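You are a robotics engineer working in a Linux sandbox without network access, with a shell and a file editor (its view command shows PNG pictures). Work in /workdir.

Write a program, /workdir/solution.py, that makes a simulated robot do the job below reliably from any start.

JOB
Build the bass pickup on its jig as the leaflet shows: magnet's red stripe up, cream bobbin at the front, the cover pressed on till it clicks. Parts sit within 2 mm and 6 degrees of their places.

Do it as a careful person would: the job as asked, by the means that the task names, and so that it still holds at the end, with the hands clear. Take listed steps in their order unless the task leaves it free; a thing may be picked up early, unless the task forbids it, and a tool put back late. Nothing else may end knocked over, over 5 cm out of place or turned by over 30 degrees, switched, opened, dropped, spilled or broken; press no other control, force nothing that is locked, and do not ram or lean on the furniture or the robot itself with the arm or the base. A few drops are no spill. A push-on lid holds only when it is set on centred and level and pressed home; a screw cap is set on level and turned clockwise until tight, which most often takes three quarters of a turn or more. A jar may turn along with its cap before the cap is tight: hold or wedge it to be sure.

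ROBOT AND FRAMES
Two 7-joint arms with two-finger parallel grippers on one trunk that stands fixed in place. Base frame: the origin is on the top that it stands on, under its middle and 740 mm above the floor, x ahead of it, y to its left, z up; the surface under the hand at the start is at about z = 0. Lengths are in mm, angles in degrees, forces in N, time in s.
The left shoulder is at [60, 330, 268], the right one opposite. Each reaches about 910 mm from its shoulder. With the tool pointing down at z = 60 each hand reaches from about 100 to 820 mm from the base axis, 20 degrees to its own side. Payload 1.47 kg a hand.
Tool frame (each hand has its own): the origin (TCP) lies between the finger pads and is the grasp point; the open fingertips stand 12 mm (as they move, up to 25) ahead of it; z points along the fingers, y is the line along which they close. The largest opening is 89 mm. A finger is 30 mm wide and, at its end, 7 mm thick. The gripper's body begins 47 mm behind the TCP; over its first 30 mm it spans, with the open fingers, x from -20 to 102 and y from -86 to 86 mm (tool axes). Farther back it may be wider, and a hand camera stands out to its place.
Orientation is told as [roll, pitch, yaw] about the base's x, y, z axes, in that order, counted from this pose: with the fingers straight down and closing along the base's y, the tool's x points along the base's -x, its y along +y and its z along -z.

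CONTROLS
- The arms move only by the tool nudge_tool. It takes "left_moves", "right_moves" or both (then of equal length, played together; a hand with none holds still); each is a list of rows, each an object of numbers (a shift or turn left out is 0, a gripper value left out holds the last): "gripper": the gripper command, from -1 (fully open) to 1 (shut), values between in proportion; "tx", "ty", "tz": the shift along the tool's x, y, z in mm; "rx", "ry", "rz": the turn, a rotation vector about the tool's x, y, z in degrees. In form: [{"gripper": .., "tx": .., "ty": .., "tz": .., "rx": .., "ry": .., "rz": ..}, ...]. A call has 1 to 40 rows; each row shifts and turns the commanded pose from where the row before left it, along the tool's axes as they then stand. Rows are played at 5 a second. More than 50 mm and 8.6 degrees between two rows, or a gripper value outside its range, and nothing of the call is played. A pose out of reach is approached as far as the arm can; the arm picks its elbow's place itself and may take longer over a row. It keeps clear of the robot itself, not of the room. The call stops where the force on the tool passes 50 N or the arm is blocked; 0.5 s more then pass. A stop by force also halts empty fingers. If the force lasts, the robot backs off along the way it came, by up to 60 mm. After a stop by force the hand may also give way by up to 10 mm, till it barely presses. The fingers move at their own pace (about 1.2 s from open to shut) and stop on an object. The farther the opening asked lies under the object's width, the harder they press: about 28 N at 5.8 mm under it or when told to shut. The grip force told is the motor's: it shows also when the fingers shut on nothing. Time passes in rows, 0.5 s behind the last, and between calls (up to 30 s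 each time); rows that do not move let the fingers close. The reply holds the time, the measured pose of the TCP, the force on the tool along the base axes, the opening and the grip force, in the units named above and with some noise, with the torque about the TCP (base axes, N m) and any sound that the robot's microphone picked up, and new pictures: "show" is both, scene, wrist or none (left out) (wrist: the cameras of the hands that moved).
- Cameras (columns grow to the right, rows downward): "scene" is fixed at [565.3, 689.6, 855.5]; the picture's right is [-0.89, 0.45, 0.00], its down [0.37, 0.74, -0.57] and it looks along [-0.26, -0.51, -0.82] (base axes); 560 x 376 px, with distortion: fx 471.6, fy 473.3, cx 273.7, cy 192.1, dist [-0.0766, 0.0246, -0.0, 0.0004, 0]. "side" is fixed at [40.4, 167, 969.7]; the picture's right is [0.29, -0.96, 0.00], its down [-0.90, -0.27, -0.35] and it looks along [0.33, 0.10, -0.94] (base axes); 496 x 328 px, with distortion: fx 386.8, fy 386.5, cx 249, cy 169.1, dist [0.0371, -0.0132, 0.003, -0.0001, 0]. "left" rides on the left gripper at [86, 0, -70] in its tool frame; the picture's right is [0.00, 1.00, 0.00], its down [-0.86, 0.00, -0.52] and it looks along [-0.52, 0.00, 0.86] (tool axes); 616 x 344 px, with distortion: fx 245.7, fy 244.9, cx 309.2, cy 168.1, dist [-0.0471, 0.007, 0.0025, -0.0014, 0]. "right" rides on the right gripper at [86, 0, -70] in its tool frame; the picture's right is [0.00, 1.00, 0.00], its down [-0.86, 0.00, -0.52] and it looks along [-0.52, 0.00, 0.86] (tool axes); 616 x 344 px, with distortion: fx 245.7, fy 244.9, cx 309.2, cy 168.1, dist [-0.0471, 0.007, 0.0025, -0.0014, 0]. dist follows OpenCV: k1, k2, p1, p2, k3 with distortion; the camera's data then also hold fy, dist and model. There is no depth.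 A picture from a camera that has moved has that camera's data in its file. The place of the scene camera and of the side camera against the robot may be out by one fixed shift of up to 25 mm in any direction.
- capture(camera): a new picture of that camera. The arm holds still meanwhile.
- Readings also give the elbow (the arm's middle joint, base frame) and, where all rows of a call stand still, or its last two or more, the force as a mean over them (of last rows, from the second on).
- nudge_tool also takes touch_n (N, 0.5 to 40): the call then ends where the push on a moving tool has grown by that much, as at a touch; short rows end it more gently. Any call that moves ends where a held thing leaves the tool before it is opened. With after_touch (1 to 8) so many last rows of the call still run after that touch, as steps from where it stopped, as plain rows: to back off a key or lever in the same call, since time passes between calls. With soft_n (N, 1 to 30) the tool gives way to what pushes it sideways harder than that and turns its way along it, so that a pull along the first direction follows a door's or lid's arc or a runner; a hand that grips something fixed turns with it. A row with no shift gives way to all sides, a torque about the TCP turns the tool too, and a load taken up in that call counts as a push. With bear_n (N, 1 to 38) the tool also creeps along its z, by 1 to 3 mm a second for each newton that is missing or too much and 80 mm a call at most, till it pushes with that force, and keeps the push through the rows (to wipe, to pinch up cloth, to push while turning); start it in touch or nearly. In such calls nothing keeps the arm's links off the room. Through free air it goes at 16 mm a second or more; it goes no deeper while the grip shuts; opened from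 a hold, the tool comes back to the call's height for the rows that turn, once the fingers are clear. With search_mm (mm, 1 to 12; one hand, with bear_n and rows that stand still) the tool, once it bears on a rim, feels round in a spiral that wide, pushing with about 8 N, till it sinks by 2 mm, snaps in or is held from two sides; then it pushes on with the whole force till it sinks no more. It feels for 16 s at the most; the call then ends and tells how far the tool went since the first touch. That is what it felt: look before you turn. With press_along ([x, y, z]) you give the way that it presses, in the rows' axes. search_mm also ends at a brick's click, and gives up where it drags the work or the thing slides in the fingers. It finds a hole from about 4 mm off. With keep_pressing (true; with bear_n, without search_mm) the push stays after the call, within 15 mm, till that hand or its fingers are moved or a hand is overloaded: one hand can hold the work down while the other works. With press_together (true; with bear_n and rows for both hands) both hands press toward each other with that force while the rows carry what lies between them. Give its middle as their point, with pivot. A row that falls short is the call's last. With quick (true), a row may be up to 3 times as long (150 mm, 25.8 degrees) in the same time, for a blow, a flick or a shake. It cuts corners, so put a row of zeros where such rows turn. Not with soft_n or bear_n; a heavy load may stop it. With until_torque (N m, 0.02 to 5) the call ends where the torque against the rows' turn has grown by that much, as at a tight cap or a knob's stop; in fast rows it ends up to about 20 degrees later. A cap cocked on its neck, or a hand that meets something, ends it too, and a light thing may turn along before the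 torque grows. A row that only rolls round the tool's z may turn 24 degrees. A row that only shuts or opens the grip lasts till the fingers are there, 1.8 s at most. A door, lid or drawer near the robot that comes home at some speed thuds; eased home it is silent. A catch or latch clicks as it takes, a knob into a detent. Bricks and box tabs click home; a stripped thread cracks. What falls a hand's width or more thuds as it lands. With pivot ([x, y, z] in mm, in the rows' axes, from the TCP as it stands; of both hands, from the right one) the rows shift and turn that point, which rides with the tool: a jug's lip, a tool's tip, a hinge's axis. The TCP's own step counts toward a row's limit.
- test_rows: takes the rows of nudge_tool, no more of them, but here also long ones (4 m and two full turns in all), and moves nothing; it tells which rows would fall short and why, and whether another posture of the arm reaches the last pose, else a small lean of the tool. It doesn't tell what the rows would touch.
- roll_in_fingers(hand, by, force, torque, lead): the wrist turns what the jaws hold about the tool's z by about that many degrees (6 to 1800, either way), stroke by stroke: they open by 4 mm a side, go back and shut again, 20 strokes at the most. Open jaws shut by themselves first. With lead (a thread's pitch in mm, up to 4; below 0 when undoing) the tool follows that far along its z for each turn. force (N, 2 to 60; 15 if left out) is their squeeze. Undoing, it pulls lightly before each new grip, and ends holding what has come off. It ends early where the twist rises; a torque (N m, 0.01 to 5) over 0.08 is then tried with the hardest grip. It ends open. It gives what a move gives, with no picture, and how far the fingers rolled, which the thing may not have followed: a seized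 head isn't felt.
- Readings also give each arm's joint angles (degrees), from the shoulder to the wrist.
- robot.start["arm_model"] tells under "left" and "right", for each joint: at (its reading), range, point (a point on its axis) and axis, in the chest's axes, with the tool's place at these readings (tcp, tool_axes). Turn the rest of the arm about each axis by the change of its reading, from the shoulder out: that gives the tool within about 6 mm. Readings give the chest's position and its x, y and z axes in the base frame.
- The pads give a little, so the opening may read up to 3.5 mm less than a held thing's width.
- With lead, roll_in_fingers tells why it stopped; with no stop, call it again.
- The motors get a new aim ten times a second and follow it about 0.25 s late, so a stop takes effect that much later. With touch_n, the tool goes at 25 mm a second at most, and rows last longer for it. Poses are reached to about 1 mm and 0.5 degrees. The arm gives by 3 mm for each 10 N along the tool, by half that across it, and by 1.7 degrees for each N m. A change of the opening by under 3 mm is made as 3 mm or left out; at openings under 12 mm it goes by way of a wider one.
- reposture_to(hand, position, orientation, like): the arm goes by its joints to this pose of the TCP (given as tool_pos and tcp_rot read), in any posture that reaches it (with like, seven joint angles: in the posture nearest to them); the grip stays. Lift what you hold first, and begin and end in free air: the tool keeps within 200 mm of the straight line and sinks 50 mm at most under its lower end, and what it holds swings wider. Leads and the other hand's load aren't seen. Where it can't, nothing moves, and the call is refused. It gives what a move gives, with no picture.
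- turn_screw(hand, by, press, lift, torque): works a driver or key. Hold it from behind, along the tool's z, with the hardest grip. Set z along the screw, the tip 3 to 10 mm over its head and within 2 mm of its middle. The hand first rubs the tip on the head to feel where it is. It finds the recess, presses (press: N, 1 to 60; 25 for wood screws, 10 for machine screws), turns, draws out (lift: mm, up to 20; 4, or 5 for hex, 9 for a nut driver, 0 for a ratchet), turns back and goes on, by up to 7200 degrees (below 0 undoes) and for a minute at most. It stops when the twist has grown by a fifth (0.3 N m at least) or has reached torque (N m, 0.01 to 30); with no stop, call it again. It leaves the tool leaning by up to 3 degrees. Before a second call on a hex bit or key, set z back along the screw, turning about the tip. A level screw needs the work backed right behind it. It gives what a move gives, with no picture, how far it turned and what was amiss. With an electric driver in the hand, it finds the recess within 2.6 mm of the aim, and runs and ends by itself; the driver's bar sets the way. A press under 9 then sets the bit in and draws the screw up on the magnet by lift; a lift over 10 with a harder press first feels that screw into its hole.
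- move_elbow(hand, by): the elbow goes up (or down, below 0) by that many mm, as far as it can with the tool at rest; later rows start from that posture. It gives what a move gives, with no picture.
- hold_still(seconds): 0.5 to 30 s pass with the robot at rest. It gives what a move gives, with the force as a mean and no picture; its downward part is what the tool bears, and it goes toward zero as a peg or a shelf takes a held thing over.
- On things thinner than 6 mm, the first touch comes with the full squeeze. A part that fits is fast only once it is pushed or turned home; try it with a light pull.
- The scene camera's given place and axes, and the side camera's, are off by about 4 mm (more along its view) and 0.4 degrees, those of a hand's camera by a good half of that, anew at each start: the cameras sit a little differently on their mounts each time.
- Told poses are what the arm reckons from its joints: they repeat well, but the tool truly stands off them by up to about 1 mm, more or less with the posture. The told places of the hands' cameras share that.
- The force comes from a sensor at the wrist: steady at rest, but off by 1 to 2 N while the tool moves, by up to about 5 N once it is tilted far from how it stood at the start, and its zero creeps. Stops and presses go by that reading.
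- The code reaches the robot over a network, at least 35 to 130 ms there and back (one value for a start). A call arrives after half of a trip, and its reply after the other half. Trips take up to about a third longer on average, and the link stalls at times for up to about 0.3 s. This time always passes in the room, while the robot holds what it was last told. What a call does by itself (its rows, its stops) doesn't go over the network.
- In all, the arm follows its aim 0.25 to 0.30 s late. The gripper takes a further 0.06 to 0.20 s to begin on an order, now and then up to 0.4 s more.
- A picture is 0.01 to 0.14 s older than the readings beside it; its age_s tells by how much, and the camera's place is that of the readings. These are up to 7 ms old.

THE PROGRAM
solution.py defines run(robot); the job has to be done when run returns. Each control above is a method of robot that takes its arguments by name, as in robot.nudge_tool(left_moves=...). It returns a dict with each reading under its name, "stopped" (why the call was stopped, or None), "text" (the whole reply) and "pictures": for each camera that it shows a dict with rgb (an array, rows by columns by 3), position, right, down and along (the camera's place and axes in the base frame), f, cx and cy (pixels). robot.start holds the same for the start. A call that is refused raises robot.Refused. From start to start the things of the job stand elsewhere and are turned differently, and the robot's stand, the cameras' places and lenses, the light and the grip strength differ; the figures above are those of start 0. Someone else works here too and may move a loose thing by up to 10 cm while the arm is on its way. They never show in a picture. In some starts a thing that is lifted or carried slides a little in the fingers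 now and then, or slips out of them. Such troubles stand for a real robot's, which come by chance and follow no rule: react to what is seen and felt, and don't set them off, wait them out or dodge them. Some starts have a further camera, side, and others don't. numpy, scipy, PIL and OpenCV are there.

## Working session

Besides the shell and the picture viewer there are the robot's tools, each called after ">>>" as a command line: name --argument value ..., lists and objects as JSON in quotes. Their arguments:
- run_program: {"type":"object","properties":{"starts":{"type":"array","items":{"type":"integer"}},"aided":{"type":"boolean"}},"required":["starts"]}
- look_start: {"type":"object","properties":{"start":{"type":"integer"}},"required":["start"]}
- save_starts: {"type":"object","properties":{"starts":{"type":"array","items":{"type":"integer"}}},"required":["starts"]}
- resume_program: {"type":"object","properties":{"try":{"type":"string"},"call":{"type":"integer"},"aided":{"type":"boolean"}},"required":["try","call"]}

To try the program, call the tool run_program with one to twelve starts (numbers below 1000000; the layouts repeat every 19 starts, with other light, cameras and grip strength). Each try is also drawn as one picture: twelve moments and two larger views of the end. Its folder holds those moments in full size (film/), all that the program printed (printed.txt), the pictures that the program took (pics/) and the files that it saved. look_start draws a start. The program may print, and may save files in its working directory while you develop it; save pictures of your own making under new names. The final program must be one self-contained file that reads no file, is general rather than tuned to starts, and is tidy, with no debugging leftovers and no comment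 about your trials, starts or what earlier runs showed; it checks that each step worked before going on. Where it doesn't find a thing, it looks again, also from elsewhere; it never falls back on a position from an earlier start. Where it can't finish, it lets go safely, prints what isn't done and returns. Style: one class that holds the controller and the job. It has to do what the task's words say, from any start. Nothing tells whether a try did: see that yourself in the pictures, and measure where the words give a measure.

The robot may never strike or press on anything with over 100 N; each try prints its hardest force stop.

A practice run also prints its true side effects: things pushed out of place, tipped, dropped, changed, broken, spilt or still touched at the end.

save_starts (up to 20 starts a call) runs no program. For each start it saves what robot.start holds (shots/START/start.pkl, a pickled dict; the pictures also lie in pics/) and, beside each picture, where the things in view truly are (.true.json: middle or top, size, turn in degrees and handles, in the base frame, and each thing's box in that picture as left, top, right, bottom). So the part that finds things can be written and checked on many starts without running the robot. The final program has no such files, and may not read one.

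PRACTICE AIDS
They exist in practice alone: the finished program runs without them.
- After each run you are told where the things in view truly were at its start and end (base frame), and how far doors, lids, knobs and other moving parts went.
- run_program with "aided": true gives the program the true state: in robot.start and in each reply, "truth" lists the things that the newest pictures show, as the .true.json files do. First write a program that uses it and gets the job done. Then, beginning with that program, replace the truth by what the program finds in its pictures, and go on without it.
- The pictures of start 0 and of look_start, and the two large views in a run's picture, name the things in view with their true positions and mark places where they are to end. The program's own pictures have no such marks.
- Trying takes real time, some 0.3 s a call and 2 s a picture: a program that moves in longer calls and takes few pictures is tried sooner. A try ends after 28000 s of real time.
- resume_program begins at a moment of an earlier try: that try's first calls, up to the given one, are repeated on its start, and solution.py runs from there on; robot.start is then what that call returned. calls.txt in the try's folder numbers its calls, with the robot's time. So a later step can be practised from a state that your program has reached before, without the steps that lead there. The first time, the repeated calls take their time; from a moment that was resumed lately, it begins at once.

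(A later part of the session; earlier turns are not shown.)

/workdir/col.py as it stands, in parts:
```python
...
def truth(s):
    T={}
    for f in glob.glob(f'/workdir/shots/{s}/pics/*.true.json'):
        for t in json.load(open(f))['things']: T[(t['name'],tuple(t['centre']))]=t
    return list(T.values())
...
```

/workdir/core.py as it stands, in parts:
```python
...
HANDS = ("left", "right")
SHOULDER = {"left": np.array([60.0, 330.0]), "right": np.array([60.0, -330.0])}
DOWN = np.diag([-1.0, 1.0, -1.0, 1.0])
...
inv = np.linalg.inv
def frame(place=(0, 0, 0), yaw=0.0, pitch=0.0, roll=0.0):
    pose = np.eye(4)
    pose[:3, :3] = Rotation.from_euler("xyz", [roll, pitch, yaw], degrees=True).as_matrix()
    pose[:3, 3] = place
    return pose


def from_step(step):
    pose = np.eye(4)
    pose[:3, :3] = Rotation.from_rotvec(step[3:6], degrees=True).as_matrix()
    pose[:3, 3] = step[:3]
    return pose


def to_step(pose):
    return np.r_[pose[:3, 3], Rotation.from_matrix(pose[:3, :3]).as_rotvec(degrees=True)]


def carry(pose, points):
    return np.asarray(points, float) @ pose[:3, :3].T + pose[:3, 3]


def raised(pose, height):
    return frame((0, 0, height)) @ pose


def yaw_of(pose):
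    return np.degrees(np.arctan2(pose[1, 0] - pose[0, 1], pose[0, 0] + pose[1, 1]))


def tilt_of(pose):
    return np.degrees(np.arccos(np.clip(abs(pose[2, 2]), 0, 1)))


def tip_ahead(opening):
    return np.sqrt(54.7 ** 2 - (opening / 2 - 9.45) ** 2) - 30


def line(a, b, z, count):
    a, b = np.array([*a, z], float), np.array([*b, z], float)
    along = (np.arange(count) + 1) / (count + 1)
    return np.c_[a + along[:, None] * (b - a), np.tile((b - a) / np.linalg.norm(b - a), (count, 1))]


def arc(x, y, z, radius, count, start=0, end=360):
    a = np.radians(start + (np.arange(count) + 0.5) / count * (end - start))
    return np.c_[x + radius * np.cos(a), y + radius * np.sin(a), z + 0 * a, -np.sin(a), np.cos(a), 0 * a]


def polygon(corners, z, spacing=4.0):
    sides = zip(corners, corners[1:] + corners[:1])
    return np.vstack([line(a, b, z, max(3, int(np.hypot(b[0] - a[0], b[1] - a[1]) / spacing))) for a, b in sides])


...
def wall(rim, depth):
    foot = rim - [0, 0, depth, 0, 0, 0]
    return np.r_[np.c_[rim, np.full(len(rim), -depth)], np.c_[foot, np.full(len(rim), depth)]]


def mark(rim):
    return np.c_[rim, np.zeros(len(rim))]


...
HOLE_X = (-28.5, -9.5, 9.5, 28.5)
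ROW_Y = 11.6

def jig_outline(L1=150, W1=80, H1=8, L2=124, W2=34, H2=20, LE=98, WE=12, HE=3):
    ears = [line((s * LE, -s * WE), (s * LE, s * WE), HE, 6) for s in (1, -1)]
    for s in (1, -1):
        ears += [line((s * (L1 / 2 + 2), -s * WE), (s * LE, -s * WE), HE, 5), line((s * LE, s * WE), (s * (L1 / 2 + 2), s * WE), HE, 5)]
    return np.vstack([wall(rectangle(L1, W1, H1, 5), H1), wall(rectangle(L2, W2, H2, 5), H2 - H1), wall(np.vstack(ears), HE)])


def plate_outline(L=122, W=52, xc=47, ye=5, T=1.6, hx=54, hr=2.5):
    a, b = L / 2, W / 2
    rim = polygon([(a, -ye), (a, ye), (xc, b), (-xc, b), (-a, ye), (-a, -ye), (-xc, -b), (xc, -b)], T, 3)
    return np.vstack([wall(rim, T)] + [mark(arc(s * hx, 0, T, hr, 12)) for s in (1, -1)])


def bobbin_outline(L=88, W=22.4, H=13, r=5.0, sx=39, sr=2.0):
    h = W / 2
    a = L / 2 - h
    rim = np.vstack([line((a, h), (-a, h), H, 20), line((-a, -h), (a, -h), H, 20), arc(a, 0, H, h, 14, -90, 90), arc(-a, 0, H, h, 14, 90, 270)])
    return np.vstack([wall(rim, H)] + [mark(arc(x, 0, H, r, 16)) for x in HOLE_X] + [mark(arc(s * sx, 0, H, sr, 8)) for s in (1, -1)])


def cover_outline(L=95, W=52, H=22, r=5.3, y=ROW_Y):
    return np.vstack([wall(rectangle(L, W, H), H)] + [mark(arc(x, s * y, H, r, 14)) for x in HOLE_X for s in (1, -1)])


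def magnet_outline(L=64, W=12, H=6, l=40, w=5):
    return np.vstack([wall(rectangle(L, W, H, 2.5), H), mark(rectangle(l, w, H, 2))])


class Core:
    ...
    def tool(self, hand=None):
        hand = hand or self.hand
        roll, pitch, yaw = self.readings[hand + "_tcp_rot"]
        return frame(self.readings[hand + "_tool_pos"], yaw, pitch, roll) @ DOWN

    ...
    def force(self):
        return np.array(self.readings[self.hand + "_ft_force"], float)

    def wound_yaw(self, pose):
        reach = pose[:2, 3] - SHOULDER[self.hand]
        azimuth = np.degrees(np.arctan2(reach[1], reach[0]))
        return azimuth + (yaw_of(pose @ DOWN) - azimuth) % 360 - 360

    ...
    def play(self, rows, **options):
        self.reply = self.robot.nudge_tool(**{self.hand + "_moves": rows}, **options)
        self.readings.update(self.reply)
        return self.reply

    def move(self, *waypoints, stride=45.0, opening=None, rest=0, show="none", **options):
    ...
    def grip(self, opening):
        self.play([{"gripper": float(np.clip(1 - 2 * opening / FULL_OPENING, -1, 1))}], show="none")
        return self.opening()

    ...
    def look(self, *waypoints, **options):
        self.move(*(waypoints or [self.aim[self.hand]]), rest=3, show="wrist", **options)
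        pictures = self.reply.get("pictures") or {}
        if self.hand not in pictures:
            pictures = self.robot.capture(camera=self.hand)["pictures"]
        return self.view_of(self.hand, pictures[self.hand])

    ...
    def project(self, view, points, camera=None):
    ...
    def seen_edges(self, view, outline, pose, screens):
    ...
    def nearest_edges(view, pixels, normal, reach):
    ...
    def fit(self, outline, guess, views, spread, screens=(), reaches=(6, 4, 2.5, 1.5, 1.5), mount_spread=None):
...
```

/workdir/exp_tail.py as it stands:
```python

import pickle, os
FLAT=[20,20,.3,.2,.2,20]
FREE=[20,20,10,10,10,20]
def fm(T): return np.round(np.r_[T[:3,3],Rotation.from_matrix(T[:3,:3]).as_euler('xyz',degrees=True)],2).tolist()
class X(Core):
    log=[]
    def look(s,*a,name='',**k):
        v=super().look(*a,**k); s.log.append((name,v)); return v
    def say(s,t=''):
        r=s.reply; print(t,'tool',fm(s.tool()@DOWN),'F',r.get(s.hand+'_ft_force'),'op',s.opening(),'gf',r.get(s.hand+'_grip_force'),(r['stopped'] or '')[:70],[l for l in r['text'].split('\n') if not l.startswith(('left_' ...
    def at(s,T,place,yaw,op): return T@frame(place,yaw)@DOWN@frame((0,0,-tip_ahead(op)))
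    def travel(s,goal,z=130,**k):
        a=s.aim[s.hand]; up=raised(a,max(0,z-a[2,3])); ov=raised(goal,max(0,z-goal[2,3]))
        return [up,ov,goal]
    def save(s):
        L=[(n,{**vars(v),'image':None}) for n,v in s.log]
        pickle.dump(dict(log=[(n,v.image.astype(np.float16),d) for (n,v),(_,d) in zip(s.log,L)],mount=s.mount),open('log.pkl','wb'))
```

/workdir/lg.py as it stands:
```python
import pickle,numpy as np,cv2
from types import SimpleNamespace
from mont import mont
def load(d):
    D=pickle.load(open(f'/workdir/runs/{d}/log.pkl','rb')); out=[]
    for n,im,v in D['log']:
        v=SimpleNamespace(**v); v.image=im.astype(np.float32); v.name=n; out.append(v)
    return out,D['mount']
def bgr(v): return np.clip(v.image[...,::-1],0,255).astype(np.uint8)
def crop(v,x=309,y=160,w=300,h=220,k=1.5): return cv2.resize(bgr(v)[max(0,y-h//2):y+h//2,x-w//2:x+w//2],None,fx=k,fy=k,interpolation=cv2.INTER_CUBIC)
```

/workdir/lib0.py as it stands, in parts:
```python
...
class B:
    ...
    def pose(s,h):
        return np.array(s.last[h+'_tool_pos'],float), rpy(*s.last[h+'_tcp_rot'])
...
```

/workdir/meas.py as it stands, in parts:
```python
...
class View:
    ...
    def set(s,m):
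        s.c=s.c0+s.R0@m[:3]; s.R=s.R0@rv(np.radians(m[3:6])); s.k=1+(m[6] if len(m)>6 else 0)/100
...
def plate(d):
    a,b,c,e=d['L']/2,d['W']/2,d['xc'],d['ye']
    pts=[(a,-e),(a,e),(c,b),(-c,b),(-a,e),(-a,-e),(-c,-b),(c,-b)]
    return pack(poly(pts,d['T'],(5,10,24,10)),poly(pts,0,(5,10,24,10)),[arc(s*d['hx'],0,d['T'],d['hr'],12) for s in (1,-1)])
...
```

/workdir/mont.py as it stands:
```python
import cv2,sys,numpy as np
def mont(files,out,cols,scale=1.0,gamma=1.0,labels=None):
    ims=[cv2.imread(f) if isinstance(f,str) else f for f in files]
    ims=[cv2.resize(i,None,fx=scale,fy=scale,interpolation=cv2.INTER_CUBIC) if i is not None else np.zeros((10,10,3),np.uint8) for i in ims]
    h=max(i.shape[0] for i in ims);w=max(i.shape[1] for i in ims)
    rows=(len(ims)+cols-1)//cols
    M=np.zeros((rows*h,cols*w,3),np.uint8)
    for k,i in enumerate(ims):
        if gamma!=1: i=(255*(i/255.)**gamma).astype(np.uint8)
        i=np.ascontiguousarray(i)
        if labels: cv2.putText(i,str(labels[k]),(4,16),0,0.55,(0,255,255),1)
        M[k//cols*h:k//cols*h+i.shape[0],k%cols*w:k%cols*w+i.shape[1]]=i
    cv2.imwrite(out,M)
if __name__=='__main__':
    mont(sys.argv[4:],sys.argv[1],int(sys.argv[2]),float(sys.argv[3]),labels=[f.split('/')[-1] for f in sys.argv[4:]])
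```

View /workdir/view/a.png

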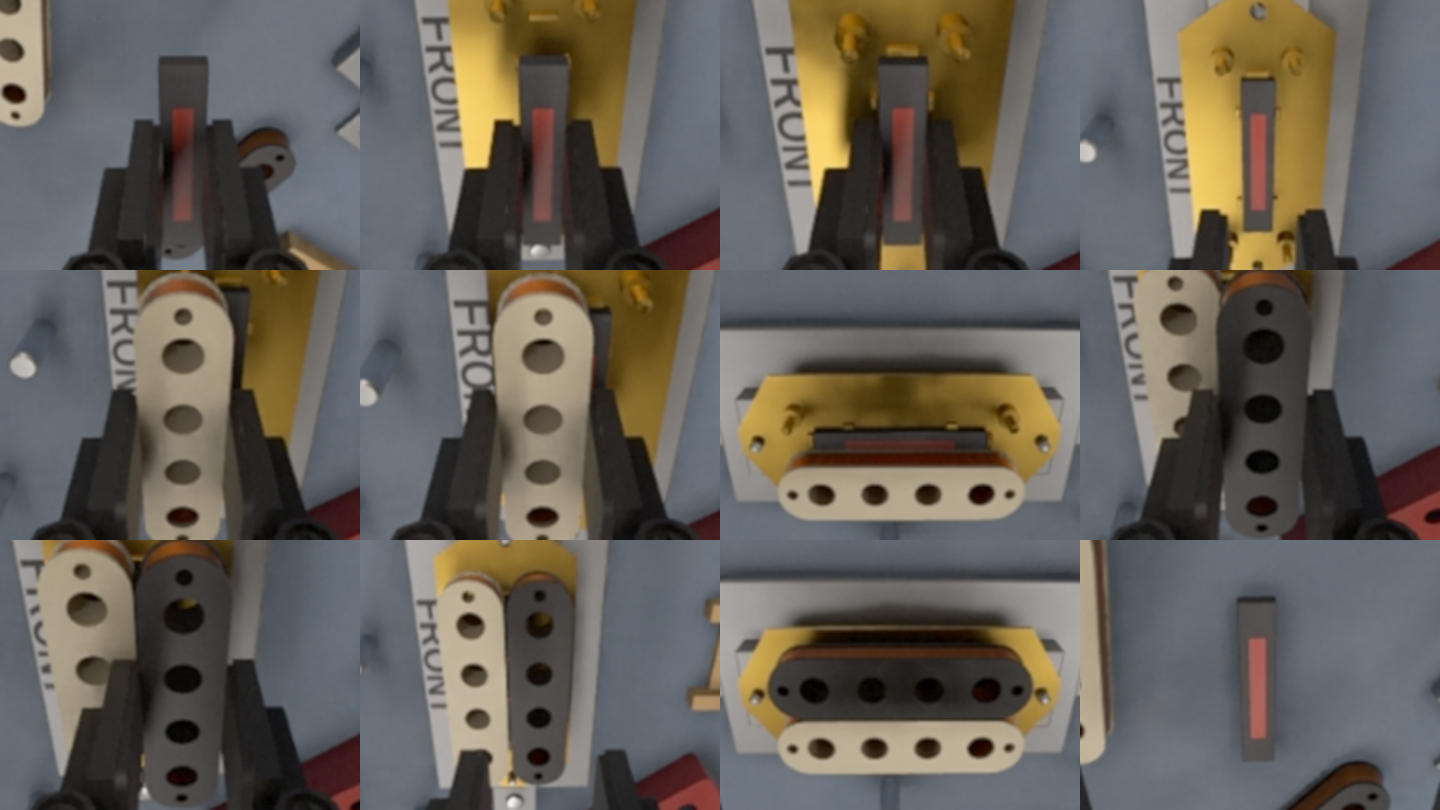

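```bash
cd /workdir && cat > dims.py <<'EOF'
from core import *
from lg import *
import inspect
class O(Core):
    def __init__(s): s.mount={h:np.eye(4) for h in HANDS}
def bundle(jobs,fixed=(),reaches=(5,4,3,2,1.5,1.5,1.5),m0=None):
    # jobs: name,fn,pose,views,spread ; dims shared per fn
    s=O(); D={j[1]:{k:float(v.default) for k,v in inspect.signature(j[1]).parameters.items()} for j in jobs}
    names=['m%d'%i for i in range(6)]; sp=[4,4,4,.5,.5,.5]
    for fn,d in D.items():
        for k in d: names.append(fn.__name__[:-8]+'.'+k); sp.append(.01 if names[-1] in fixed else 2)
    for j in jobs: names+=[j[0]+str(i) for i in range(6)]; sp+=list(j[4])
    sp=np.array(sp,float); x=np.zeros(len(sp))
    if m0 is not None: x[:6]=m0
    def un(x):
        i=6; outs={}; dd={}
        for fn,d in D.items():
            dd[fn]={k:v+x[i+n] for n,(k,v) in enumerate(d.items())}; i+=len(d); o=fn(**dd[fn]); outs[fn]=o
        return outs,dd,[j[2]@from_step(x[i+6*n:i+6*n+6]) for n,j in enumerate(jobs)]
    for r in reaches:
        outs,dd,ps=un(x); s.mount['left']=s.mount['right']=from_step(x); M=[]
        for n,j in enumerate(jobs):
            for v in j[3]:
                seen,px,nr=s.seen_edges(v,outs[j[1]],ps[n],j[5] if len(j)>5 else ())
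                if len(px): e,f=s.nearest_edges(v,px,nr,r); M.append((n,v,np.where(seen)[0][f],e[f],nr[f]))
        def res(x,split=False):
            outs,dd,ps=un(x); m=from_step(x)
            R=[((s.project(v,carry(ps[n],outs[jobs[n][1]][i,:3]),v.told@m)-e)*nr).sum(1) for n,v,i,e,nr in M]
            return R if split else np.concatenate(R)
        R=res(x); J=np.array([(res(x+1e-4*e)-R)/1e-4 for e in np.eye(len(x))]).T
        for _ in range(5):
            w=1/(1+(R/max(.3,r/4))**2); d=-np.linalg.solve((J.T*w)@J+np.diag(sp**-2),(J.T*w)@R+x/sp**2); x=x+d; R=R+J@d
    outs,dd,ps=un(x); print('mount',x[:6].round(2))
    for fn,d in dd.items(): print(fn.__name__,{k:round(float(v),2) for k,v in d.items()})
    for j,p in zip(jobs,ps): print(j[0],to_step(p)[:3].round(2),round(yaw_of(p),2),round(tilt_of(p),2))
    print('mad',[round(float(np.median(abs(r))),2) for r in res(x,True)])
    s.mount['left']=s.mount['right']=from_step(x)
    return s,outs,ps
def draw(s,v,out,pose,k=3,w=150,h=110,c=None,gamma=.7,screens=()):
    seen,px,nr=s.seen_edges(v,out,pose,screens); c=np.round(s.project(v,pose[:3,3]) if c is None else c).astype(int)
    im=cv2.warpAffine(bgr(v),np.array([[k,0,k*(w//2-c[0])],[0,k,k*(h//2-c[1])]],float),(w*k,h*k),flags=cv2.INTER_CUBIC); im=(255*(im/255.)**gamma).astype(np.uint8)
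    for u in px: cv2.circle(im,tuple(np.round((u-c+[w//2,h//2])*k).astype(int)),1,(0,255,0),-1)
    return im
FLAT=[20,20,.01,.01,.01,20]
if __name__=='__main__':
    import core
    core.polygon.__defaults__=(4.0,)
    V,m=load('012_start7')
    import math
    def fixed_poly(corners,z,spacing=4.0):
        sides=zip(corners,corners[1:]+corners[:1]); return np.vstack([line(a,b,z,14) for a,b in sides])
    core.polygon=fixed_poly
    jobs=[['plate',plate_outline,frame((330.2,348.4,0),137.2),V[8:10],FLAT],['mag',magnet_outline,frame((494.5,213,0),84),V[15:17],FLAT],
     ['cream',bobbin_outline,frame((550.5,188.5,0),-103.6),V[22:24],FLAT],['black',bobbin_outline,frame((483.5,289,0),45.4),V[29:31],FLAT],
     ['plateon',plate_outline,frame((353,198.4,20),45),V[13:15],[3,3,3,.01,.01,3]],
     ['jig',jig_outline,frame((353,198.5,0),-135),V[:8],FLAT]]
    s,outs,ps=bundle(jobs,m0=[-.84,1.9,1.2,.1,.28,.19])
    mont([draw(s,V[i],outs[jig_outline],ps[-1],k=2,w=340,h=200) for i in (1,4,6,7)],'view/a.png',2)
EOF
python dims.py
```

```text
mount [-1.27  1.6   3.13  0.16  0.43 -0.05]
plate_outline {'L': 122.26, 'W': 52.26, 'xc': 47.15, 'ye': 5.08, 'T': 0.44, 'hx': 54.17, 'hr': 2.36}
magnet_outline {'L': 63.25, 'W': 12.6, 'H': 5.54, 'l': 39.86, 'w': 5.19}
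bobbin_outline {'L': 87.7, 'W': 22.57, 'H': 12.64, 'r': 4.75, 'sx': 38.61, 'sr': 1.82}
jig_outline {'L1': 148.25, 'W1': 77.97, 'H1': 6.38, 'L2': 120.4, 'W2': 32.23, 'H2': 18.14, 'LE': 96.23, 'WE': 11.3, 'HE': 2.85}
plate [329.34 347.87  -0.  ] 137.34 0.0
mag [493.64 213.88  -0.  ] 84.21 0.0
cream [550.69 189.34   0.  ] -103.72 0.0
black [483.03 289.01  -0.  ] 45.39 0.0
plateon [352.29 199.01  20.16] 45.31 0.0
jig [352.58 198.59   0.  ] -134.83 0.0
mad [0.12, 0.1, 0.22, 0.14, 0.15, 0.14, 0.12, 0.15, 0.15, 0.14, 0.12, 0.15, 0.16, 0.12, 0.15, 0.17, 0.27, 0.11]
```

View /workdir/view/a.png

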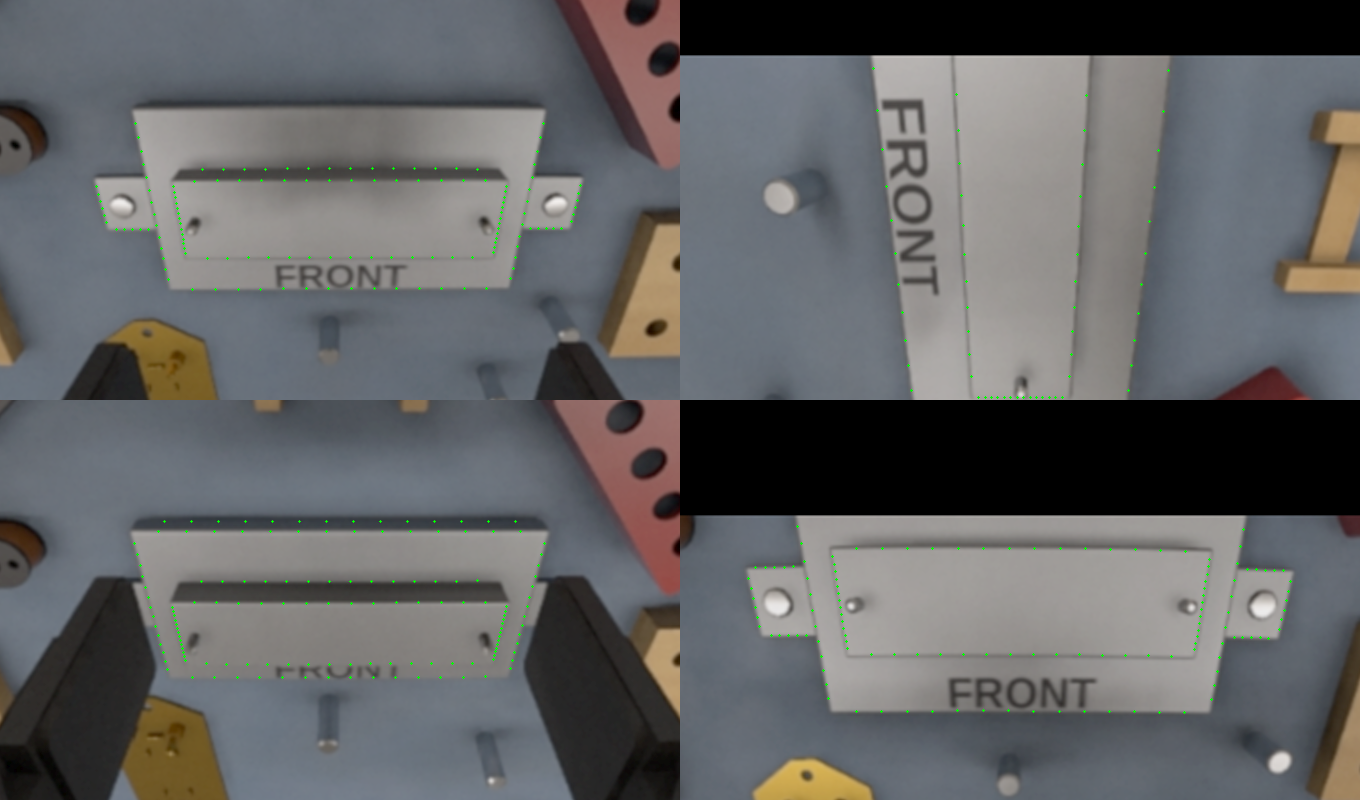

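```bash
cd /workdir && python -c "
from col import truth
seen=set()
for s in (7,0,2,6):
  for t in truth(s):
    k=(t['name'],tuple(t['size']),tuple(t['foot_top_z']))
    if k not in seen: seen.add(k); print(k,t['tilt'])
"
```

```text
('brass baseplate', (122.0, 52.0, 17.0), (0.0, 17.0)) 0
('bar magnet', (64.0, 12.0, 6.0), (0.0, 6.0)) 0
('cream bobbin', (88.0, 22.0, 13.0), (0.0, 13.0)) 0
('black bobbin', (88.0, 22.0, 13.0), (0.0, 13.0)) 0
('pole piece', (10.0, 10.0, 25.0), (0.0, 25.0)) 0
('pickup cover', (95.0, 52.0, 22.0), (0.0, 22.0)) 0
('magnet rest', (52.0, 30.0, 10.0), (0.0, 10.0)) 0
('leaflet', (420.0, 193.0, 265.0), (0.0, 265.0)) 0
('pole rack', (125.0, 70.0, 13.0), (0.0, 13.0)) 0
('pole piece', (10.0, 10.0, 25.0), (-1.0, 10.0)) 90
('brass baseplate', (122.0, 52.0, 17.0), (-2.0, 33.0)) 8
('bar magnet', (64.0, 12.0, 6.0), (0.0, 22.0)) 23
('baseplate rest', (78.0, 60.0, 12.0), (0.0, 12.0)) 0
('brass baseplate', (122.0, 52.0, 17.0), (0.0, 33.0)) 20
```

```bash
cd /workdir && python - <<'EOF'
import re
s=open('core.py').read()
s=s.replace("L1=150, W1=80, H1=8, L2=124, W2=34, H2=20, LE=98, WE=12, HE=3","L1=148.2, W1=78, H1=6.4, L2=120.4, W2=32.2, H2=18.1, LE=96.2, WE=11.3, HE=2.9")
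s=s.replace("L=122, W=52, xc=47, ye=5, T=1.6, hx=54, hr=2.5","L=122.2, W=52.2, xc=47.1, ye=5.1, T=0.9, hx=54.1, hr=2.4")
s=s.replace("return np.vstack([wall(rim, T)] +","return np.vstack([mark(rim)] +")
s=s.replace("L=88, W=22.4, H=13, r=5.0, sx=39, sr=2.0","L=87.8, W=22.4, H=12.7, r=4.8, sx=38.8, sr=1.8")
s=s.replace("L=64, W=12, H=6, l=40, w=5","L=63.6, W=12.3, H=5.7, l=40, w=5.1")
open('core.py','w').write(s)
EOF
cat > e3.py <<'EOF'
def pole_out(r=4.2): return mark(arc(0,0,25,r,20))
def run(robot):
    st=pickle.load(open('/workdir/shots/7/start.pkl','rb')); st.update(robot.start); 
    class Wrap:
        start=st
        def __getattr__(s,k): return getattr(robot,k)
    s=X(Wrap()); s.mount['left']=from_step(np.array([-1.27,1.6,3.13,.16,.43,-.05]))
    J=frame((352.58,198.59,0),-134.83)
    def best(T,place,yaws,op):
        return min((s.at(T,place,y,op) for y in yaws),key=lambda g:abs(s.wound_yaw(g)-np.degrees(np.arctan2(*(g[1::-1,3]-SHOULDER['left'][::-1])))+180))
    try:
        vs=[s.look(raised(J@frame(yaw=y)@DOWN,105),name='both') for y in (180,0)]
        B=[s.fit(bobbin_outline(),J@frame((0,y,28)),vs,[2,2,1,1,1,2]) for y in (-ROW_Y,ROW_Y)]
        for b,q in B: print('bobbin',fm(inv(J)@b),q)
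        poles=[(312,246),(247,166),(234,212),(367,-18),(217,6),(262,-16),(217,335),(157,246)]
        errs=[(0,0),(0,0),(.7,0),(0,1.0),(1.4,0),(0,2.0),(2,2),(0,0)]
        for k,(xy,e) in enumerate(zip(poles,errs)):
            if k>=6: break
            P=frame((xy[0]-1,xy[1]+.7,0),-135)
            v=s.look(*s.travel(s.at(P,(0,0,60),0,30),100),name='pole',opening=30)
            P,q=s.fit(pole_out(),P,[v],[9,9,.01,.01,.01,.01],reaches=(4,3,2,1.5)); print('pole',fm(P)[:3],q)
            g=s.at(P,(0,0,15),0,9.5); s.move(g,stride=12,touch_n=6,rest=2); s.grip(0); s.say(' grip')
            H=inv(s.tool())@P
            v=s.look(raised(s.aim['left'],55),stride=20,name='pole_held')
            Q,q=s.fit(pole_out(),v.tool@H,[v],[3,3,.01,.01,.01,.01],reaches=(4,3,2,1.5)); print(' held',fm(H)[:3],fm(inv(v.tool)@Q)[:3],q); H[1,3]=0
            b=B[k//4][0]; seat=frame(carry(b,[HOLE_X[k%4]+e[0],e[1],-6.4]),-135)
            g=seat@inv(H)
            v=s.look(*s.travel(raised(g,30),90),stride=30,name='pole_hover')
            Q,q=s.fit(pole_out(),v.tool@H,[v],[3,3,.01,.01,.01,.01],reaches=(4,3,2,1.5)); print(' held',fm(inv(v.tool)@Q)[:3],q)
            ok=s.move(raised(g,6),stride=2.5,touch_n=5); s.say(' err %s'%(e,)); print('  rel goal',(s.tool()[:3,3]-g[:3,3]).round(1))
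            if not ok and s.tool()[2,3]-g[2,3]>12:
                s.play([{}]*3,bear_n=8,search_mm=4,show='none'); s.say(' search'); s.aim['left']=s.tool();print('  rel goal',(s.tool()[:3,3]-g[:3,3]).round(1),s.reply['stopped'],s.reply['clock'])
            v=s.look(name='pole_down')
            s.grip(15); s.say(' open')
            s.look(raised(s.aim['left'],45),stride=15,name='pole_on')
    finally: s.save()
EOF
cat core.py exp_tail.py e3.py > solution.py
```

```text
(no output)
```

>>> resume_program --try "012_start7" --call 58

```text
start 7: the program ran to its end; ended at 280 s after 58 calls; force stops 0; side effects: none; picture: runs/013_start7/film.png
truly, at the start (base frame, mm): brass baseplate middle [331.0, 348.0, 9.0], turned 137.0 degrees; bar magnet middle [495.0, 213.0, 3.0], turned 84.0 degrees; cream bobbin middle [551.0, 188.0, 7.0], turned -104.0 degrees; black bobbin middle [484.0, 288.0, 7.0], turned 45.0 degrees; pole piece middle [367.0, -18.0, 13.0], turned 100.0 degrees; pole piece middle [217.0, 6.0, 13.0], turned 12.0 degrees; pole piece middle [262.0, -16.0, 13.0], turned -137.0 degrees; pole piece middle [312.0, 246.0, 13.0], turned -120.0 degrees; pole piece middle [217.0, 335.0, 13.0], turned 100.0 degrees; pole piece middle [247.0, 166.0, 13.0], turned -79.0 degrees; pole piece middle [157.0, 246.0, 13.0], turned 54.0 degrees; pole piece middle [234.0, 212.0, 13.0], turned 115.0 degrees; pickup cover middle [331.0, 70.0, 11.0], turned -7.0 degrees; magnet rest middle [424.0, 127.0, 5.0], turned -135.0 degrees; leaflet middle [611.0, 5.0, 133.0], turned -139.0 degrees; pole rack middle [191.0, 92.0, 7.0], turned -135.0 degrees
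truly, at the end (base frame, mm): brass baseplate middle [353.0, 198.0, 29.0], turned 45.0 degrees; bar magnet middle [353.0, 198.0, 25.0], turned -135.0 degrees; cream bobbin middle [344.0, 207.0, 35.0], turned 45.0 degrees; black bobbin middle [361.0, 190.0, 35.0], turned 45.0 degrees; pole piece middle [324.0, 186.0, 35.0], turned 102.0 degrees; pole piece middle [381.0, 210.0, 35.0], turned 11.0 degrees; pole piece middle [368.0, 197.0, 35.0], turned -139.0 degrees; pole piece middle [365.0, 226.0, 35.0], turned -123.0 degrees; pole piece middle [217.0, 335.0, 13.0], turned 100.0 degrees; pole piece middle [352.0, 213.0, 35.0], turned -78.0 degrees; pole piece middle [157.0, 246.0, 13.0], turned 54.0 degrees; pole piece middle [338.0, 200.0, 35.0], turned 109.0 degrees; pickup cover middle [331.0, 70.0, 11.0], turned -7.0 degrees; magnet rest middle [424.0, 127.0, 5.0], turned -135.0 degrees; baseplate rest middle [456.0, 371.0, 6.0], turned -135.0 degrees; pole rack middle [191.0, 92.0, 7.0], turned -135.0 degrees
11.9, 39.2, -0.1, 0.0, -134.9] F [0.1, -0.3, 0.1] op 9.8 gf 27.9  []
 held [0.66, -0.17, 39.2] [1.28, -0.39, 39.2] 0.45
 held [0.64, 0.08, 39.2] 0.35
 err (0.7, 0) tool [336.4, 198.8, 66.6, 0.1, 0.1, -134.9] F [2.1, -0.6, 0.6] op 9.8 gf 28.2  []
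  rel goal [0.  0.  6.2]
 open tool [336.3, 198.9, 66.5, 0.0, 0.1, -134.9] F [0.0, -0.3, 0.1] op 15.2 gf 0.1  []
pole [366.91, -16.62, -0.0] 0.6
 grip tool [367.2, -16.3, 39.1, 0.0, 0.1, -134.9] F [0.0, -0.2, 0.4] op 9.4 gf 27.9  []
 held [-0.5, 0.02, 39.1] [-1.0, -0.61, 39.1] 0.4
 held [-0.72, -0.39, 39.1] 0.4
 err (0, 1.0) tool [324.9, 184.8, 79.8, 0.0, 0.1, -134.9] F [-0.4, -0.4, 0.8] op 9.4 gf 27.7 stopped in row 7 (left hand): the force on the tool changed by as much []
  rel goal [-0.  -1.1 19.5]
 search tool [324.1, 187.6, 66.1, 0.3, 0.2, -134.9] F [1.0, -0.8, 0.5] op 9.4 gf 28.0 stopped in row 3 (left hand): it sank and bears again, or is held from ['the left tool went since the first touch: [-1.8, 2.8, -13.9]']
  rel goal [-0.8  1.7  5.8] stopped in row 3 (left hand): it sank and bears again, or is held from two sides; the commanded pose is now the measured one 228.8
 open tool [324.2, 187.6, 66.3, 0.3, 0.2, -134.9] F [0.1, -0.6, 0.7] op 15.2 gf 0.0  []
pole [216.4, 7.14, -0.0] 0.9
 grip tool [216.4, 6.9, 39.4, -0.2, -0.1, -134.9] F [0.3, -0.3, 0.1] op 9.4 gf 28.2  []
 held [0.24, -0.03, 39.4] [0.83, -0.42, 39.4] 0.4
 held [0.44, -0.55, 39.4] 0.4
 err (1.4, 0) tool [380.2, 209.4, 66.5, -0.3, 0.1, -134.9] F [0.4, -0.1, 0.1] op 9.4 gf 28.0  []
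  rel goal [0.2 0.3 6.1]
 open tool [380.2, 209.3, 66.6, -0.2, 0.1, -134.9] F [0.2, -0.5, 0.2] op 15.2 gf 0.1  []
pole [261.98, -14.97, -0.0] 0.55
 grip tool [261.5, -14.8, 39.2, -0.2, -0.2, -134.9] F [-0.3, -0.7, 0.1] op 9.8 gf 27.1  []
 held [0.35, 0.6, 39.2] [0.2, -0.15, 39.2] 0.35
 held [0.14, -0.66, 39.2] 0.45
 err (0, 2.0) tool [369.7, 195.1, 80.1, -0.2, -0.3, -134.9] F [-0.3, -0.7, 0.5] op 9.8 gf 27.6 stopped in row 7 (left hand): the force on the tool changed by as much []
  rel goal [ 0.8 -0.1 19.9]
 search tool [367.0, 198.0, 66.1, 0.4, 0.0, -134.9] F [0.5, -0.8, 0.8] op 9.8 gf 28.4 stopped in row 3 (left hand): it sank and bears again, or is held from ['the left tool went since the first touch: [-3.3, 3.5, -13.9]']
  rel goal [-1.9  2.8  5.9] stopped in row 3 (left hand): it sank and bears again, or is held from two sides; the commanded pose is now the measured one 275.3
 open tool [367.2, 197.9, 66.4, 0.4, 0.0, -134.9] F [0.4, -0.7, 0.7] op 15.2 gf 0.0  []
```

```bash
cd /workdir && head -22 runs/013_start7/printed.txt | cut -c1-150; python -c "
from lg import *
V,m=load('013_start7'); print([(i,v.name) for i,v in enumerate(V)][:8])
mont([crop(V[i],y=y,w=90,h=90,k=3) for i,y in ((2,170),(3,215),(4,215),(5,215),(6,175),(7,170),(17,170),(19,215),(20,215),(27,170),(28,215),(29,215),(30,215),(31,175),(22,170))],'view/a.png',5,1,gamma=0.6)
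"
```

```text
bobbin [0.43, -11.68, 27.57, -0.31, 0.02, 0.16] 0.9703947368421053
bobbin [0.15, 11.9, 27.44, -0.23, -0.1, 0.01] 0.9114754098360656
pole [311.23, 246.91, -0.0] 0.95
 grip tool [311.2, 246.5, 40.0, -0.1, -0.1, -134.9] F [0.0, -0.4, 0.4] op 9.4 gf 27.6  []
 held [0.38, -0.19, 40.0] [0.55, -0.65, 40.0] 0.45
 held [0.42, -0.7, 40.0] 0.45
 err (0, 0) tool [363.2, 226.2, 67.1, 0.1, 0.0, -134.9] F [0.1, -0.2, 0.2] op 9.4 gf 27.4  []
  rel goal [-0.6 -0.3  5.9]
 open tool [363.2, 226.2, 67.1, 0.1, 0.0, -134.9] F [-0.1, -0.2, 0.1] op 15.2 gf 0.0  []
pole [246.35, 166.67, -0.0] 0.8
 grip tool [245.9, 166.4, 38.9, -0.1, 0.0, -134.9] F [0.0, -0.4, 0.0] op 9.4 gf 28.0  []
 held [0.51, 0.19, 38.9] [0.76, -0.84, 38.9] 0.45
 held [1.01, -0.78, 38.9] 0.4
 err (0, 0) tool [350.2, 212.9, 65.9, -0.1, -0.1, -134.9] F [-0.4, -0.1, 1.3] op 9.4 gf 28.2  []
  rel goal [-0.1  0.   5.8]
 open tool [350.2, 212.9, 66.1, -0.1, 0.0, -134.9] F [-0.2, -0.1, 1.1] op 15.2 gf 0.1  []
pole [233.7, 212.53, -0.0] 0.6
 grip tool [233.4, 211.9, 39.2, -0.1, 0.0, -134.9] F [0.1, -0.3, 0.1] op 9.8 gf 27.9  []
 held [0.66, -0.17, 39.2] [1.28, -0.39, 39.2] 0.45
 held [0.64, 0.08, 39.2] 0.35
 err (0.7, 0) tool [336.4, 198.8, 66.6, 0.1, 0.1, -134.9] F [2.1, -0.6, 0.6] op 9.8 gf 28.2  []
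  rel goal [0.  0.  6.2]
[(0, 'both'), (1, 'both'), (2, 'pole'), (3, 'pole_held'), (4, 'pole_hover'), (5, 'pole_down'), (6, 'pole_on'), (7, 'pole')]
```

View /workdir/view/a.png

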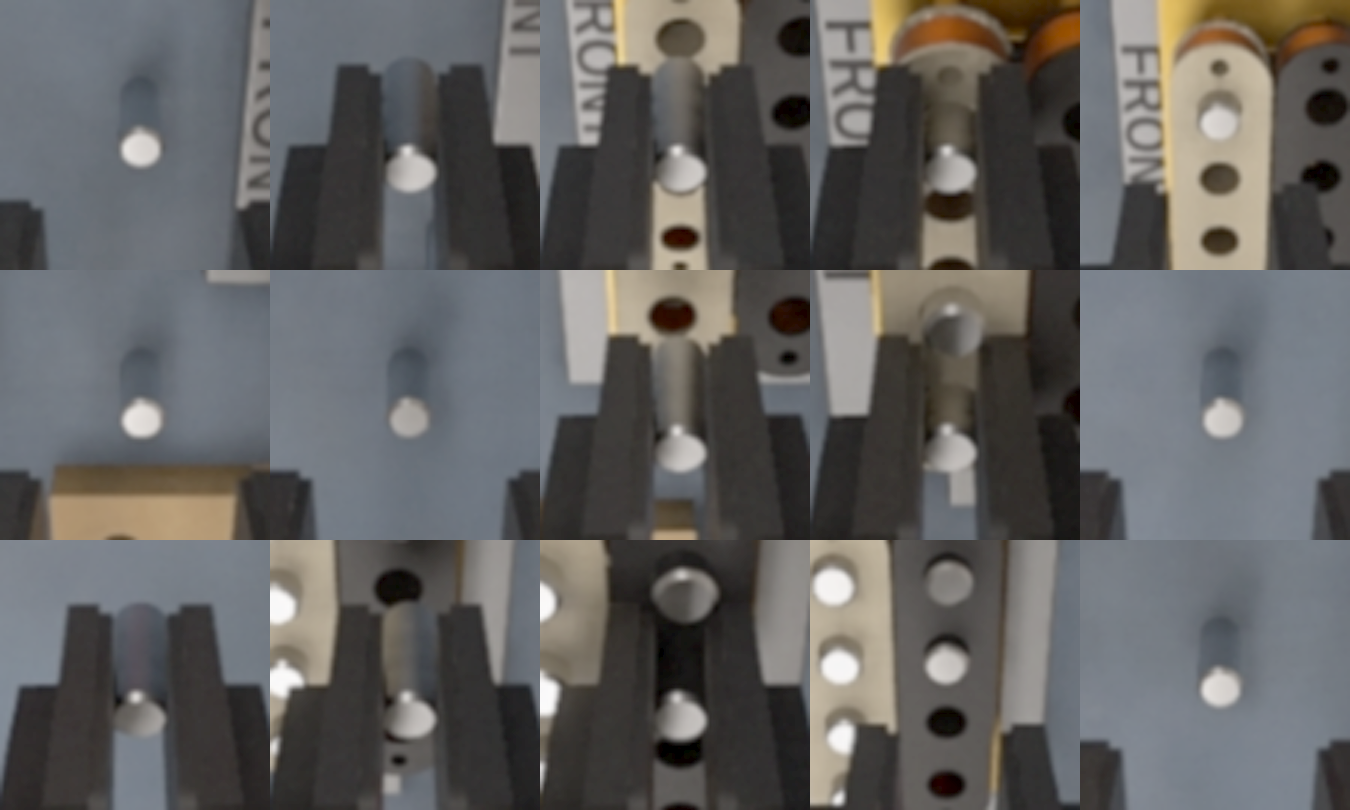

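```bash
cd /workdir && tail -2 runs/013_start7/calls.txt
cat > e4.py <<'EOF'
def pole_out(r=4.2): return mark(arc(0,0,25,r,20))
def run(robot):
    st=pickle.load(open('/workdir/shots/7/start.pkl','rb')); st.update(robot.start); 
    class Wrap:
        start=st
        def __getattr__(s,k): return getattr(robot,k)
    s=X(Wrap()); s.mount['left']=from_step(np.array([-1.27,1.6,3.13,.16,.43,-.05]))
    J=frame((352.58,198.59,0),-134.83)
    at=lambda T,place,yaw,lean,op:T@frame(place,yaw,-lean)@DOWN@frame((0,0,-tip_ahead(op)))
    try:
        for k,(xy,yaw,lean) in enumerate((((217,335),-178,12),((157,246),-221,22))):
            P=frame((xy[0]-1,xy[1]+.7,0))
            g=at(P,(0,0,18),yaw,lean,9.5)
            v=s.look(*s.travel(raised(g,45),100),name='pole',opening=30); s.say('hover')
            P,q=s.fit(pole_out(),P,[v],[9,9,.01,.01,.01,.01],reaches=(4,3,2,1.5)); print('pole',fm(P)[:3],q)
            g=at(P,(0,0,18),yaw,lean,9.5); s.move(g,stride=12,touch_n=6,rest=2); s.grip(0); s.say(' grip')
            H=inv(s.tool())@P
            v=s.look(raised(s.aim['left'],55),stride=20,name='pole_held')
            seat=J@frame((HOLE_X[2+k]+.15,11.9,21.6)); seat=frame(seat[:3,3],-135-yaw)
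            g=seat@inv(H)
            v=s.look(*s.travel(raised(g,30),90),stride=30,name='pole_hover')
            ok=s.move(raised(g,8),stride=2.5,touch_n=5); s.say(' in'); print('  rel goal',(s.tool()[:3,3]-g[:3,3]).round(1))
            if not ok and s.tool()[2,3]-g[2,3]>15:
                s.play([{}]*3,bear_n=8,search_mm=4,press_along=(s.tool()[:3,:3].T@[0,0,-1]).round(3).tolist(),show='none'); s.say(' search'); s.aim['left']=s.tool();print('  rel goal',(s.tool()[:3,3]-g[:3,3]).round(1))
            s.grip(15)
            s.look(raised(s.aim['left'],45),stride=15,name='pole_on')
        vs=[s.look(raised(J@frame(yaw=y)@DOWN,105),name='poles',opening=88.8) for y in (0,-90,180)]
        out=cover_outline(); P=frame((330,70.7,0),-7); yaw=-180
        v1=s.look(*s.travel(at(P,(0,0,90),yaw,0,52)),name='cover'); P,q=s.fit(out,P,[v1],FLAT); print(fm(P),q)
        v2=s.look(at(P,(0,0,55),yaw,0,52),name='cover'); P,q=s.fit(out,P,[v1,v2],FLAT); print(fm(P),q,fm(s.fit(out,P,[v1,v2],FREE)[0]))
        s.grip(66); s.move(at(P,(0,0,8),yaw,0,52),stride=10,touch_n=6,rest=2); s.grip(0); s.say('grip'); H=inv(s.tool())@P; print(fm(H))
        v=s.look(raised(s.aim['left'],60),stride=15,name='cover_held'); Q,q=s.fit(out,v.tool@H,[v],FREE); H=inv(v.tool)@Q; print(' held',fm(H),round(q,2))
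        seat=J@frame((0.2,0.1,21.6),180)
        v=s.look(*s.travel(raised(seat@inv(H),32),110),stride=30,name='cover_hover'); Q,q=s.fit(out,v.tool@H,[v],FREE); H=inv(v.tool)@Q; print(' held',fm(H),round(q,2))
        g=seat@inv(H)
        s.move(raised(g,-3),stride=2.5,touch_n=4); s.say(' touch'); print('  rel goal',(s.tool()[:3,3]-g[:3,3]).round(1))
        v=s.look(name='cover_down'); Q,q=s.fit(out,v.tool@H,[v],FREE); print(' in jig',fm(inv(J)@Q),round(q,2))
        s.grip(62)
        v=s.look(raised(s.aim['left'],45),stride=15,name='cover_on'); Q,q=s.fit(out,Q,[v],FREE); print(' in jig',fm(inv(J)@Q),round(q,2))
        s.grip(37); g=at(J,(0,0,43.6),0,0,37)
        s.move(raised(g,10),rest=2); s.move(raised(g,-3),stride=2,touch_n=3); s.say(' touch'); print('  rel goal',(s.tool()[:3,3]-g[:3,3]).round(1))
        for i in range(16):
            s.move(raised(s.aim['left'],-1),rest=2); s.say(' press'); 
            if abs(s.force()[2])>42: break
        s.move(raised(g,50),stride=10)
        vs=[s.look(raised(J@frame(yaw=y)@DOWN,105),name='done',opening=88.8) for y in (0,-90,180)]
        Q,q=s.fit(out,Q,vs,FREE); print(' in jig',fm(inv(J)@Q),round(q,2))
    finally: s.save()
EOF
cat core.py exp_tail.py e4.py > solution.py
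```

```text
115 277.9 s nudge_tool
116 279.8 s nudge_tool
```

>>> resume_program --try "013_start7" --call 116

```text
start 7: the program ran to its end; ended at 389 s after 53 calls; force stops 0; side effects: none; picture: runs/014_start7/film.png
truly, at the start (base frame, mm): brass baseplate middle [331.0, 348.0, 9.0], turned 137.0 degrees; bar magnet middle [495.0, 213.0, 3.0], turned 84.0 degrees; cream bobbin middle [551.0, 188.0, 7.0], turned -104.0 degrees; black bobbin middle [484.0, 288.0, 7.0], turned 45.0 degrees; pole piece middle [367.0, -18.0, 13.0], turned 100.0 degrees; pole piece middle [217.0, 6.0, 13.0], turned 12.0 degrees; pole piece middle [262.0, -16.0, 13.0], turned -137.0 degrees; pole piece middle [312.0, 246.0, 13.0], turned -120.0 degrees; pole piece middle [217.0, 335.0, 13.0], turned 100.0 degrees; pole piece middle [247.0, 166.0, 13.0], turned -79.0 degrees; pole piece middle [157.0, 246.0, 13.0], turned 54.0 degrees; pole piece middle [234.0, 212.0, 13.0], turned 115.0 degrees; pickup cover middle [331.0, 70.0, 11.0], turned -7.0 degrees; magnet rest middle [424.0, 127.0, 5.0], turned -135.0 degrees; leaflet middle [611.0, 5.0, 133.0], turned -139.0 degrees; pole rack middle [191.0, 92.0, 7.0], turned -135.0 degrees
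truly, at the end (base frame, mm): brass baseplate middle [354.0, 198.0, 29.0], turned 45.0 degrees; cream bobbin middle [346.0, 206.0, 35.0], turned 45.0 degrees; black bobbin middle [362.0, 190.0, 35.0], turned 45.0 degrees; pole piece middle [325.0, 186.0, 35.0], turned 102.0 degrees; pole piece middle [382.0, 209.0, 35.0], turned 11.0 degrees; pole piece middle [369.0, 196.0, 35.0], turned -139.0 degrees; pole piece middle [366.0, 226.0, 35.0], turned -123.0 degrees; pole piece middle [355.0, 183.0, 35.0], turned 146.0 degrees; pole piece middle [353.0, 212.0, 35.0], turned -79.0 degrees; pole piece middle [341.0, 169.0, 35.0], turned 149.0 degrees; pole piece middle [339.0, 199.0, 35.0], turned 107.0 degrees; pickup cover middle [354.0, 198.0, 33.0], turned 45.0 degrees; magnet rest middle [424.0, 127.0, 5.0], turned -135.0 degrees; pole rack middle [191.0, 92.0, 7.0], turned -135.0 degrees; baseplate rest middle [456.0, 371.0, 6.0], turned -135.0 degrees; duct tape middle [219.0, -446.0, 24.0], turned -115.0 degrees
.9] F [0.3, -0.2, 0.1] op 9.4 gf 27.5  []
  rel goal [0.1 0.6 8.1]
[329.96, 70.95, -0.18, -0.0, -0.1, -6.29] 1.0
[329.92, 70.98, -0.4, -0.02, -0.17, -6.3] 1.0 [329.9, 70.94, -0.46, -0.14, -0.21, -6.28]
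grip tool [329.9, 71.7, 29.3, 0.0, 0.3, 173.7] F [-0.1, -0.4, 0.4] op 51.9 gf 27.4  []
[-0.05, 0.71, 29.7, 179.98, -0.13, -0.0]
 held [-0.3, 0.3, 29.56, -179.96, -0.27, 0.09] 0.89
 held [-0.21, 0.03, 29.55, -179.82, -0.11, 0.13] 0.95
 touch tool [352.7, 198.9, 52.4, 0.2, 0.1, -134.8] F [-0.4, -0.6, 0.9] op 51.9 gf 27.7 stopped in row 14 (left hand): the force on the tool changed by as muc []
  rel goal [0.2 0.3 1.2]
 in jig [-0.05, -0.17, 22.73, -0.02, 0.13, 179.84] 0.83
 in jig [-0.17, -0.26, 22.4, 0.18, 0.04, 179.9] 0.87
 touch tool [352.4, 198.8, 70.0, 0.1, 0.1, -134.8] F [-0.3, -0.6, 0.5] op 37.4 gf 0.1 stopped in row 6 (left hand): the force on the tool changed by as much []
  rel goal [-0.2  0.2  2.5]
 press tool [352.6, 198.7, 69.9, 0.1, 0.1, -134.8] F [-0.2, -0.6, 2.4] op 37.4 gf 0.0  []
 press tool [352.8, 198.5, 69.8, 0.1, 0.1, -134.8] F [-1.7, -0.1, 5.3] op 37.4 gf 0.3  []
 press tool [352.7, 198.4, 69.8, 0.2, 0.1, -134.8] F [-1.2, -0.2, 7.0] op 37.4 gf 0.4  []
 press tool [352.8, 198.4, 69.7, 0.1, 0.1, -134.8] F [-2.5, 0.5, 10.2] op 37.8 gf 1.0  []
 press tool [353.3, 197.9, 68.5, 0.0, 0.0, -134.8] F [-2.3, 0.6, 11.2] op 35.1 gf 4.0  ['heard: snap']
 press tool [353.5, 197.6, 67.1, 0.2, 0.0, -134.7] F [-2.0, 0.5, 9.4] op 44.5 gf 4.4  []
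 press tool [352.8, 198.4, 68.9, -0.1, 0.0, -134.7] F [-0.2, -0.5, -0.1] op 36.7 gf 0.0 stopped in row 3 (left hand): the held thing left the tool; the comman []
 press tool [353.0, 198.2, 68.7, 0.0, 0.0, -134.7] F [-1.0, -0.3, 2.1] op 36.7 gf 0.5  []
 press tool [353.1, 198.1, 68.7, 0.0, 0.0, -134.7] F [-2.4, 0.4, 5.0] op 36.7 gf 0.7  []
 press tool [353.2, 198.0, 68.6, -0.1, 0.0, -134.7] F [-3.3, 1.0, 7.6] op 37.1 gf 1.7  []
 press tool [353.3, 197.9, 68.5, -0.2, 0.0, -134.7] F [-4.4, 1.4, 10.2] op 37.4 gf 2.5  []
 press tool [353.3, 197.9, 68.5, -0.2, 0.0, -134.7] F [-4.3, 1.4, 10.3] op 37.4 gf 2.2  []
 press tool [353.3, 197.9, 68.5, -0.1, 0.0, -134.7] F [-3.7, 1.4, 12.2] op 37.4 gf 2.7  []
 press tool [353.3, 197.7, 68.3, -0.2, 0.0, -134.7] F [-4.6, 1.4, 14.2] op 37.8 gf 2.6  []
 press tool [354.1, 197.5, 69.2, 0.0, 0.0, -134.7] F [-3.7, 1.4, 15.7] op 31.6 gf 0.1  []
 press tool [354.5, 197.2, 68.7, -0.2, 0.0, -134.7] F [-4.9, 1.7, 19.7] op 34.3 gf 3.1  []
 in jig [0.13, 0.57, 21.33, 0.09, 0.11, 179.91] 0.82
```

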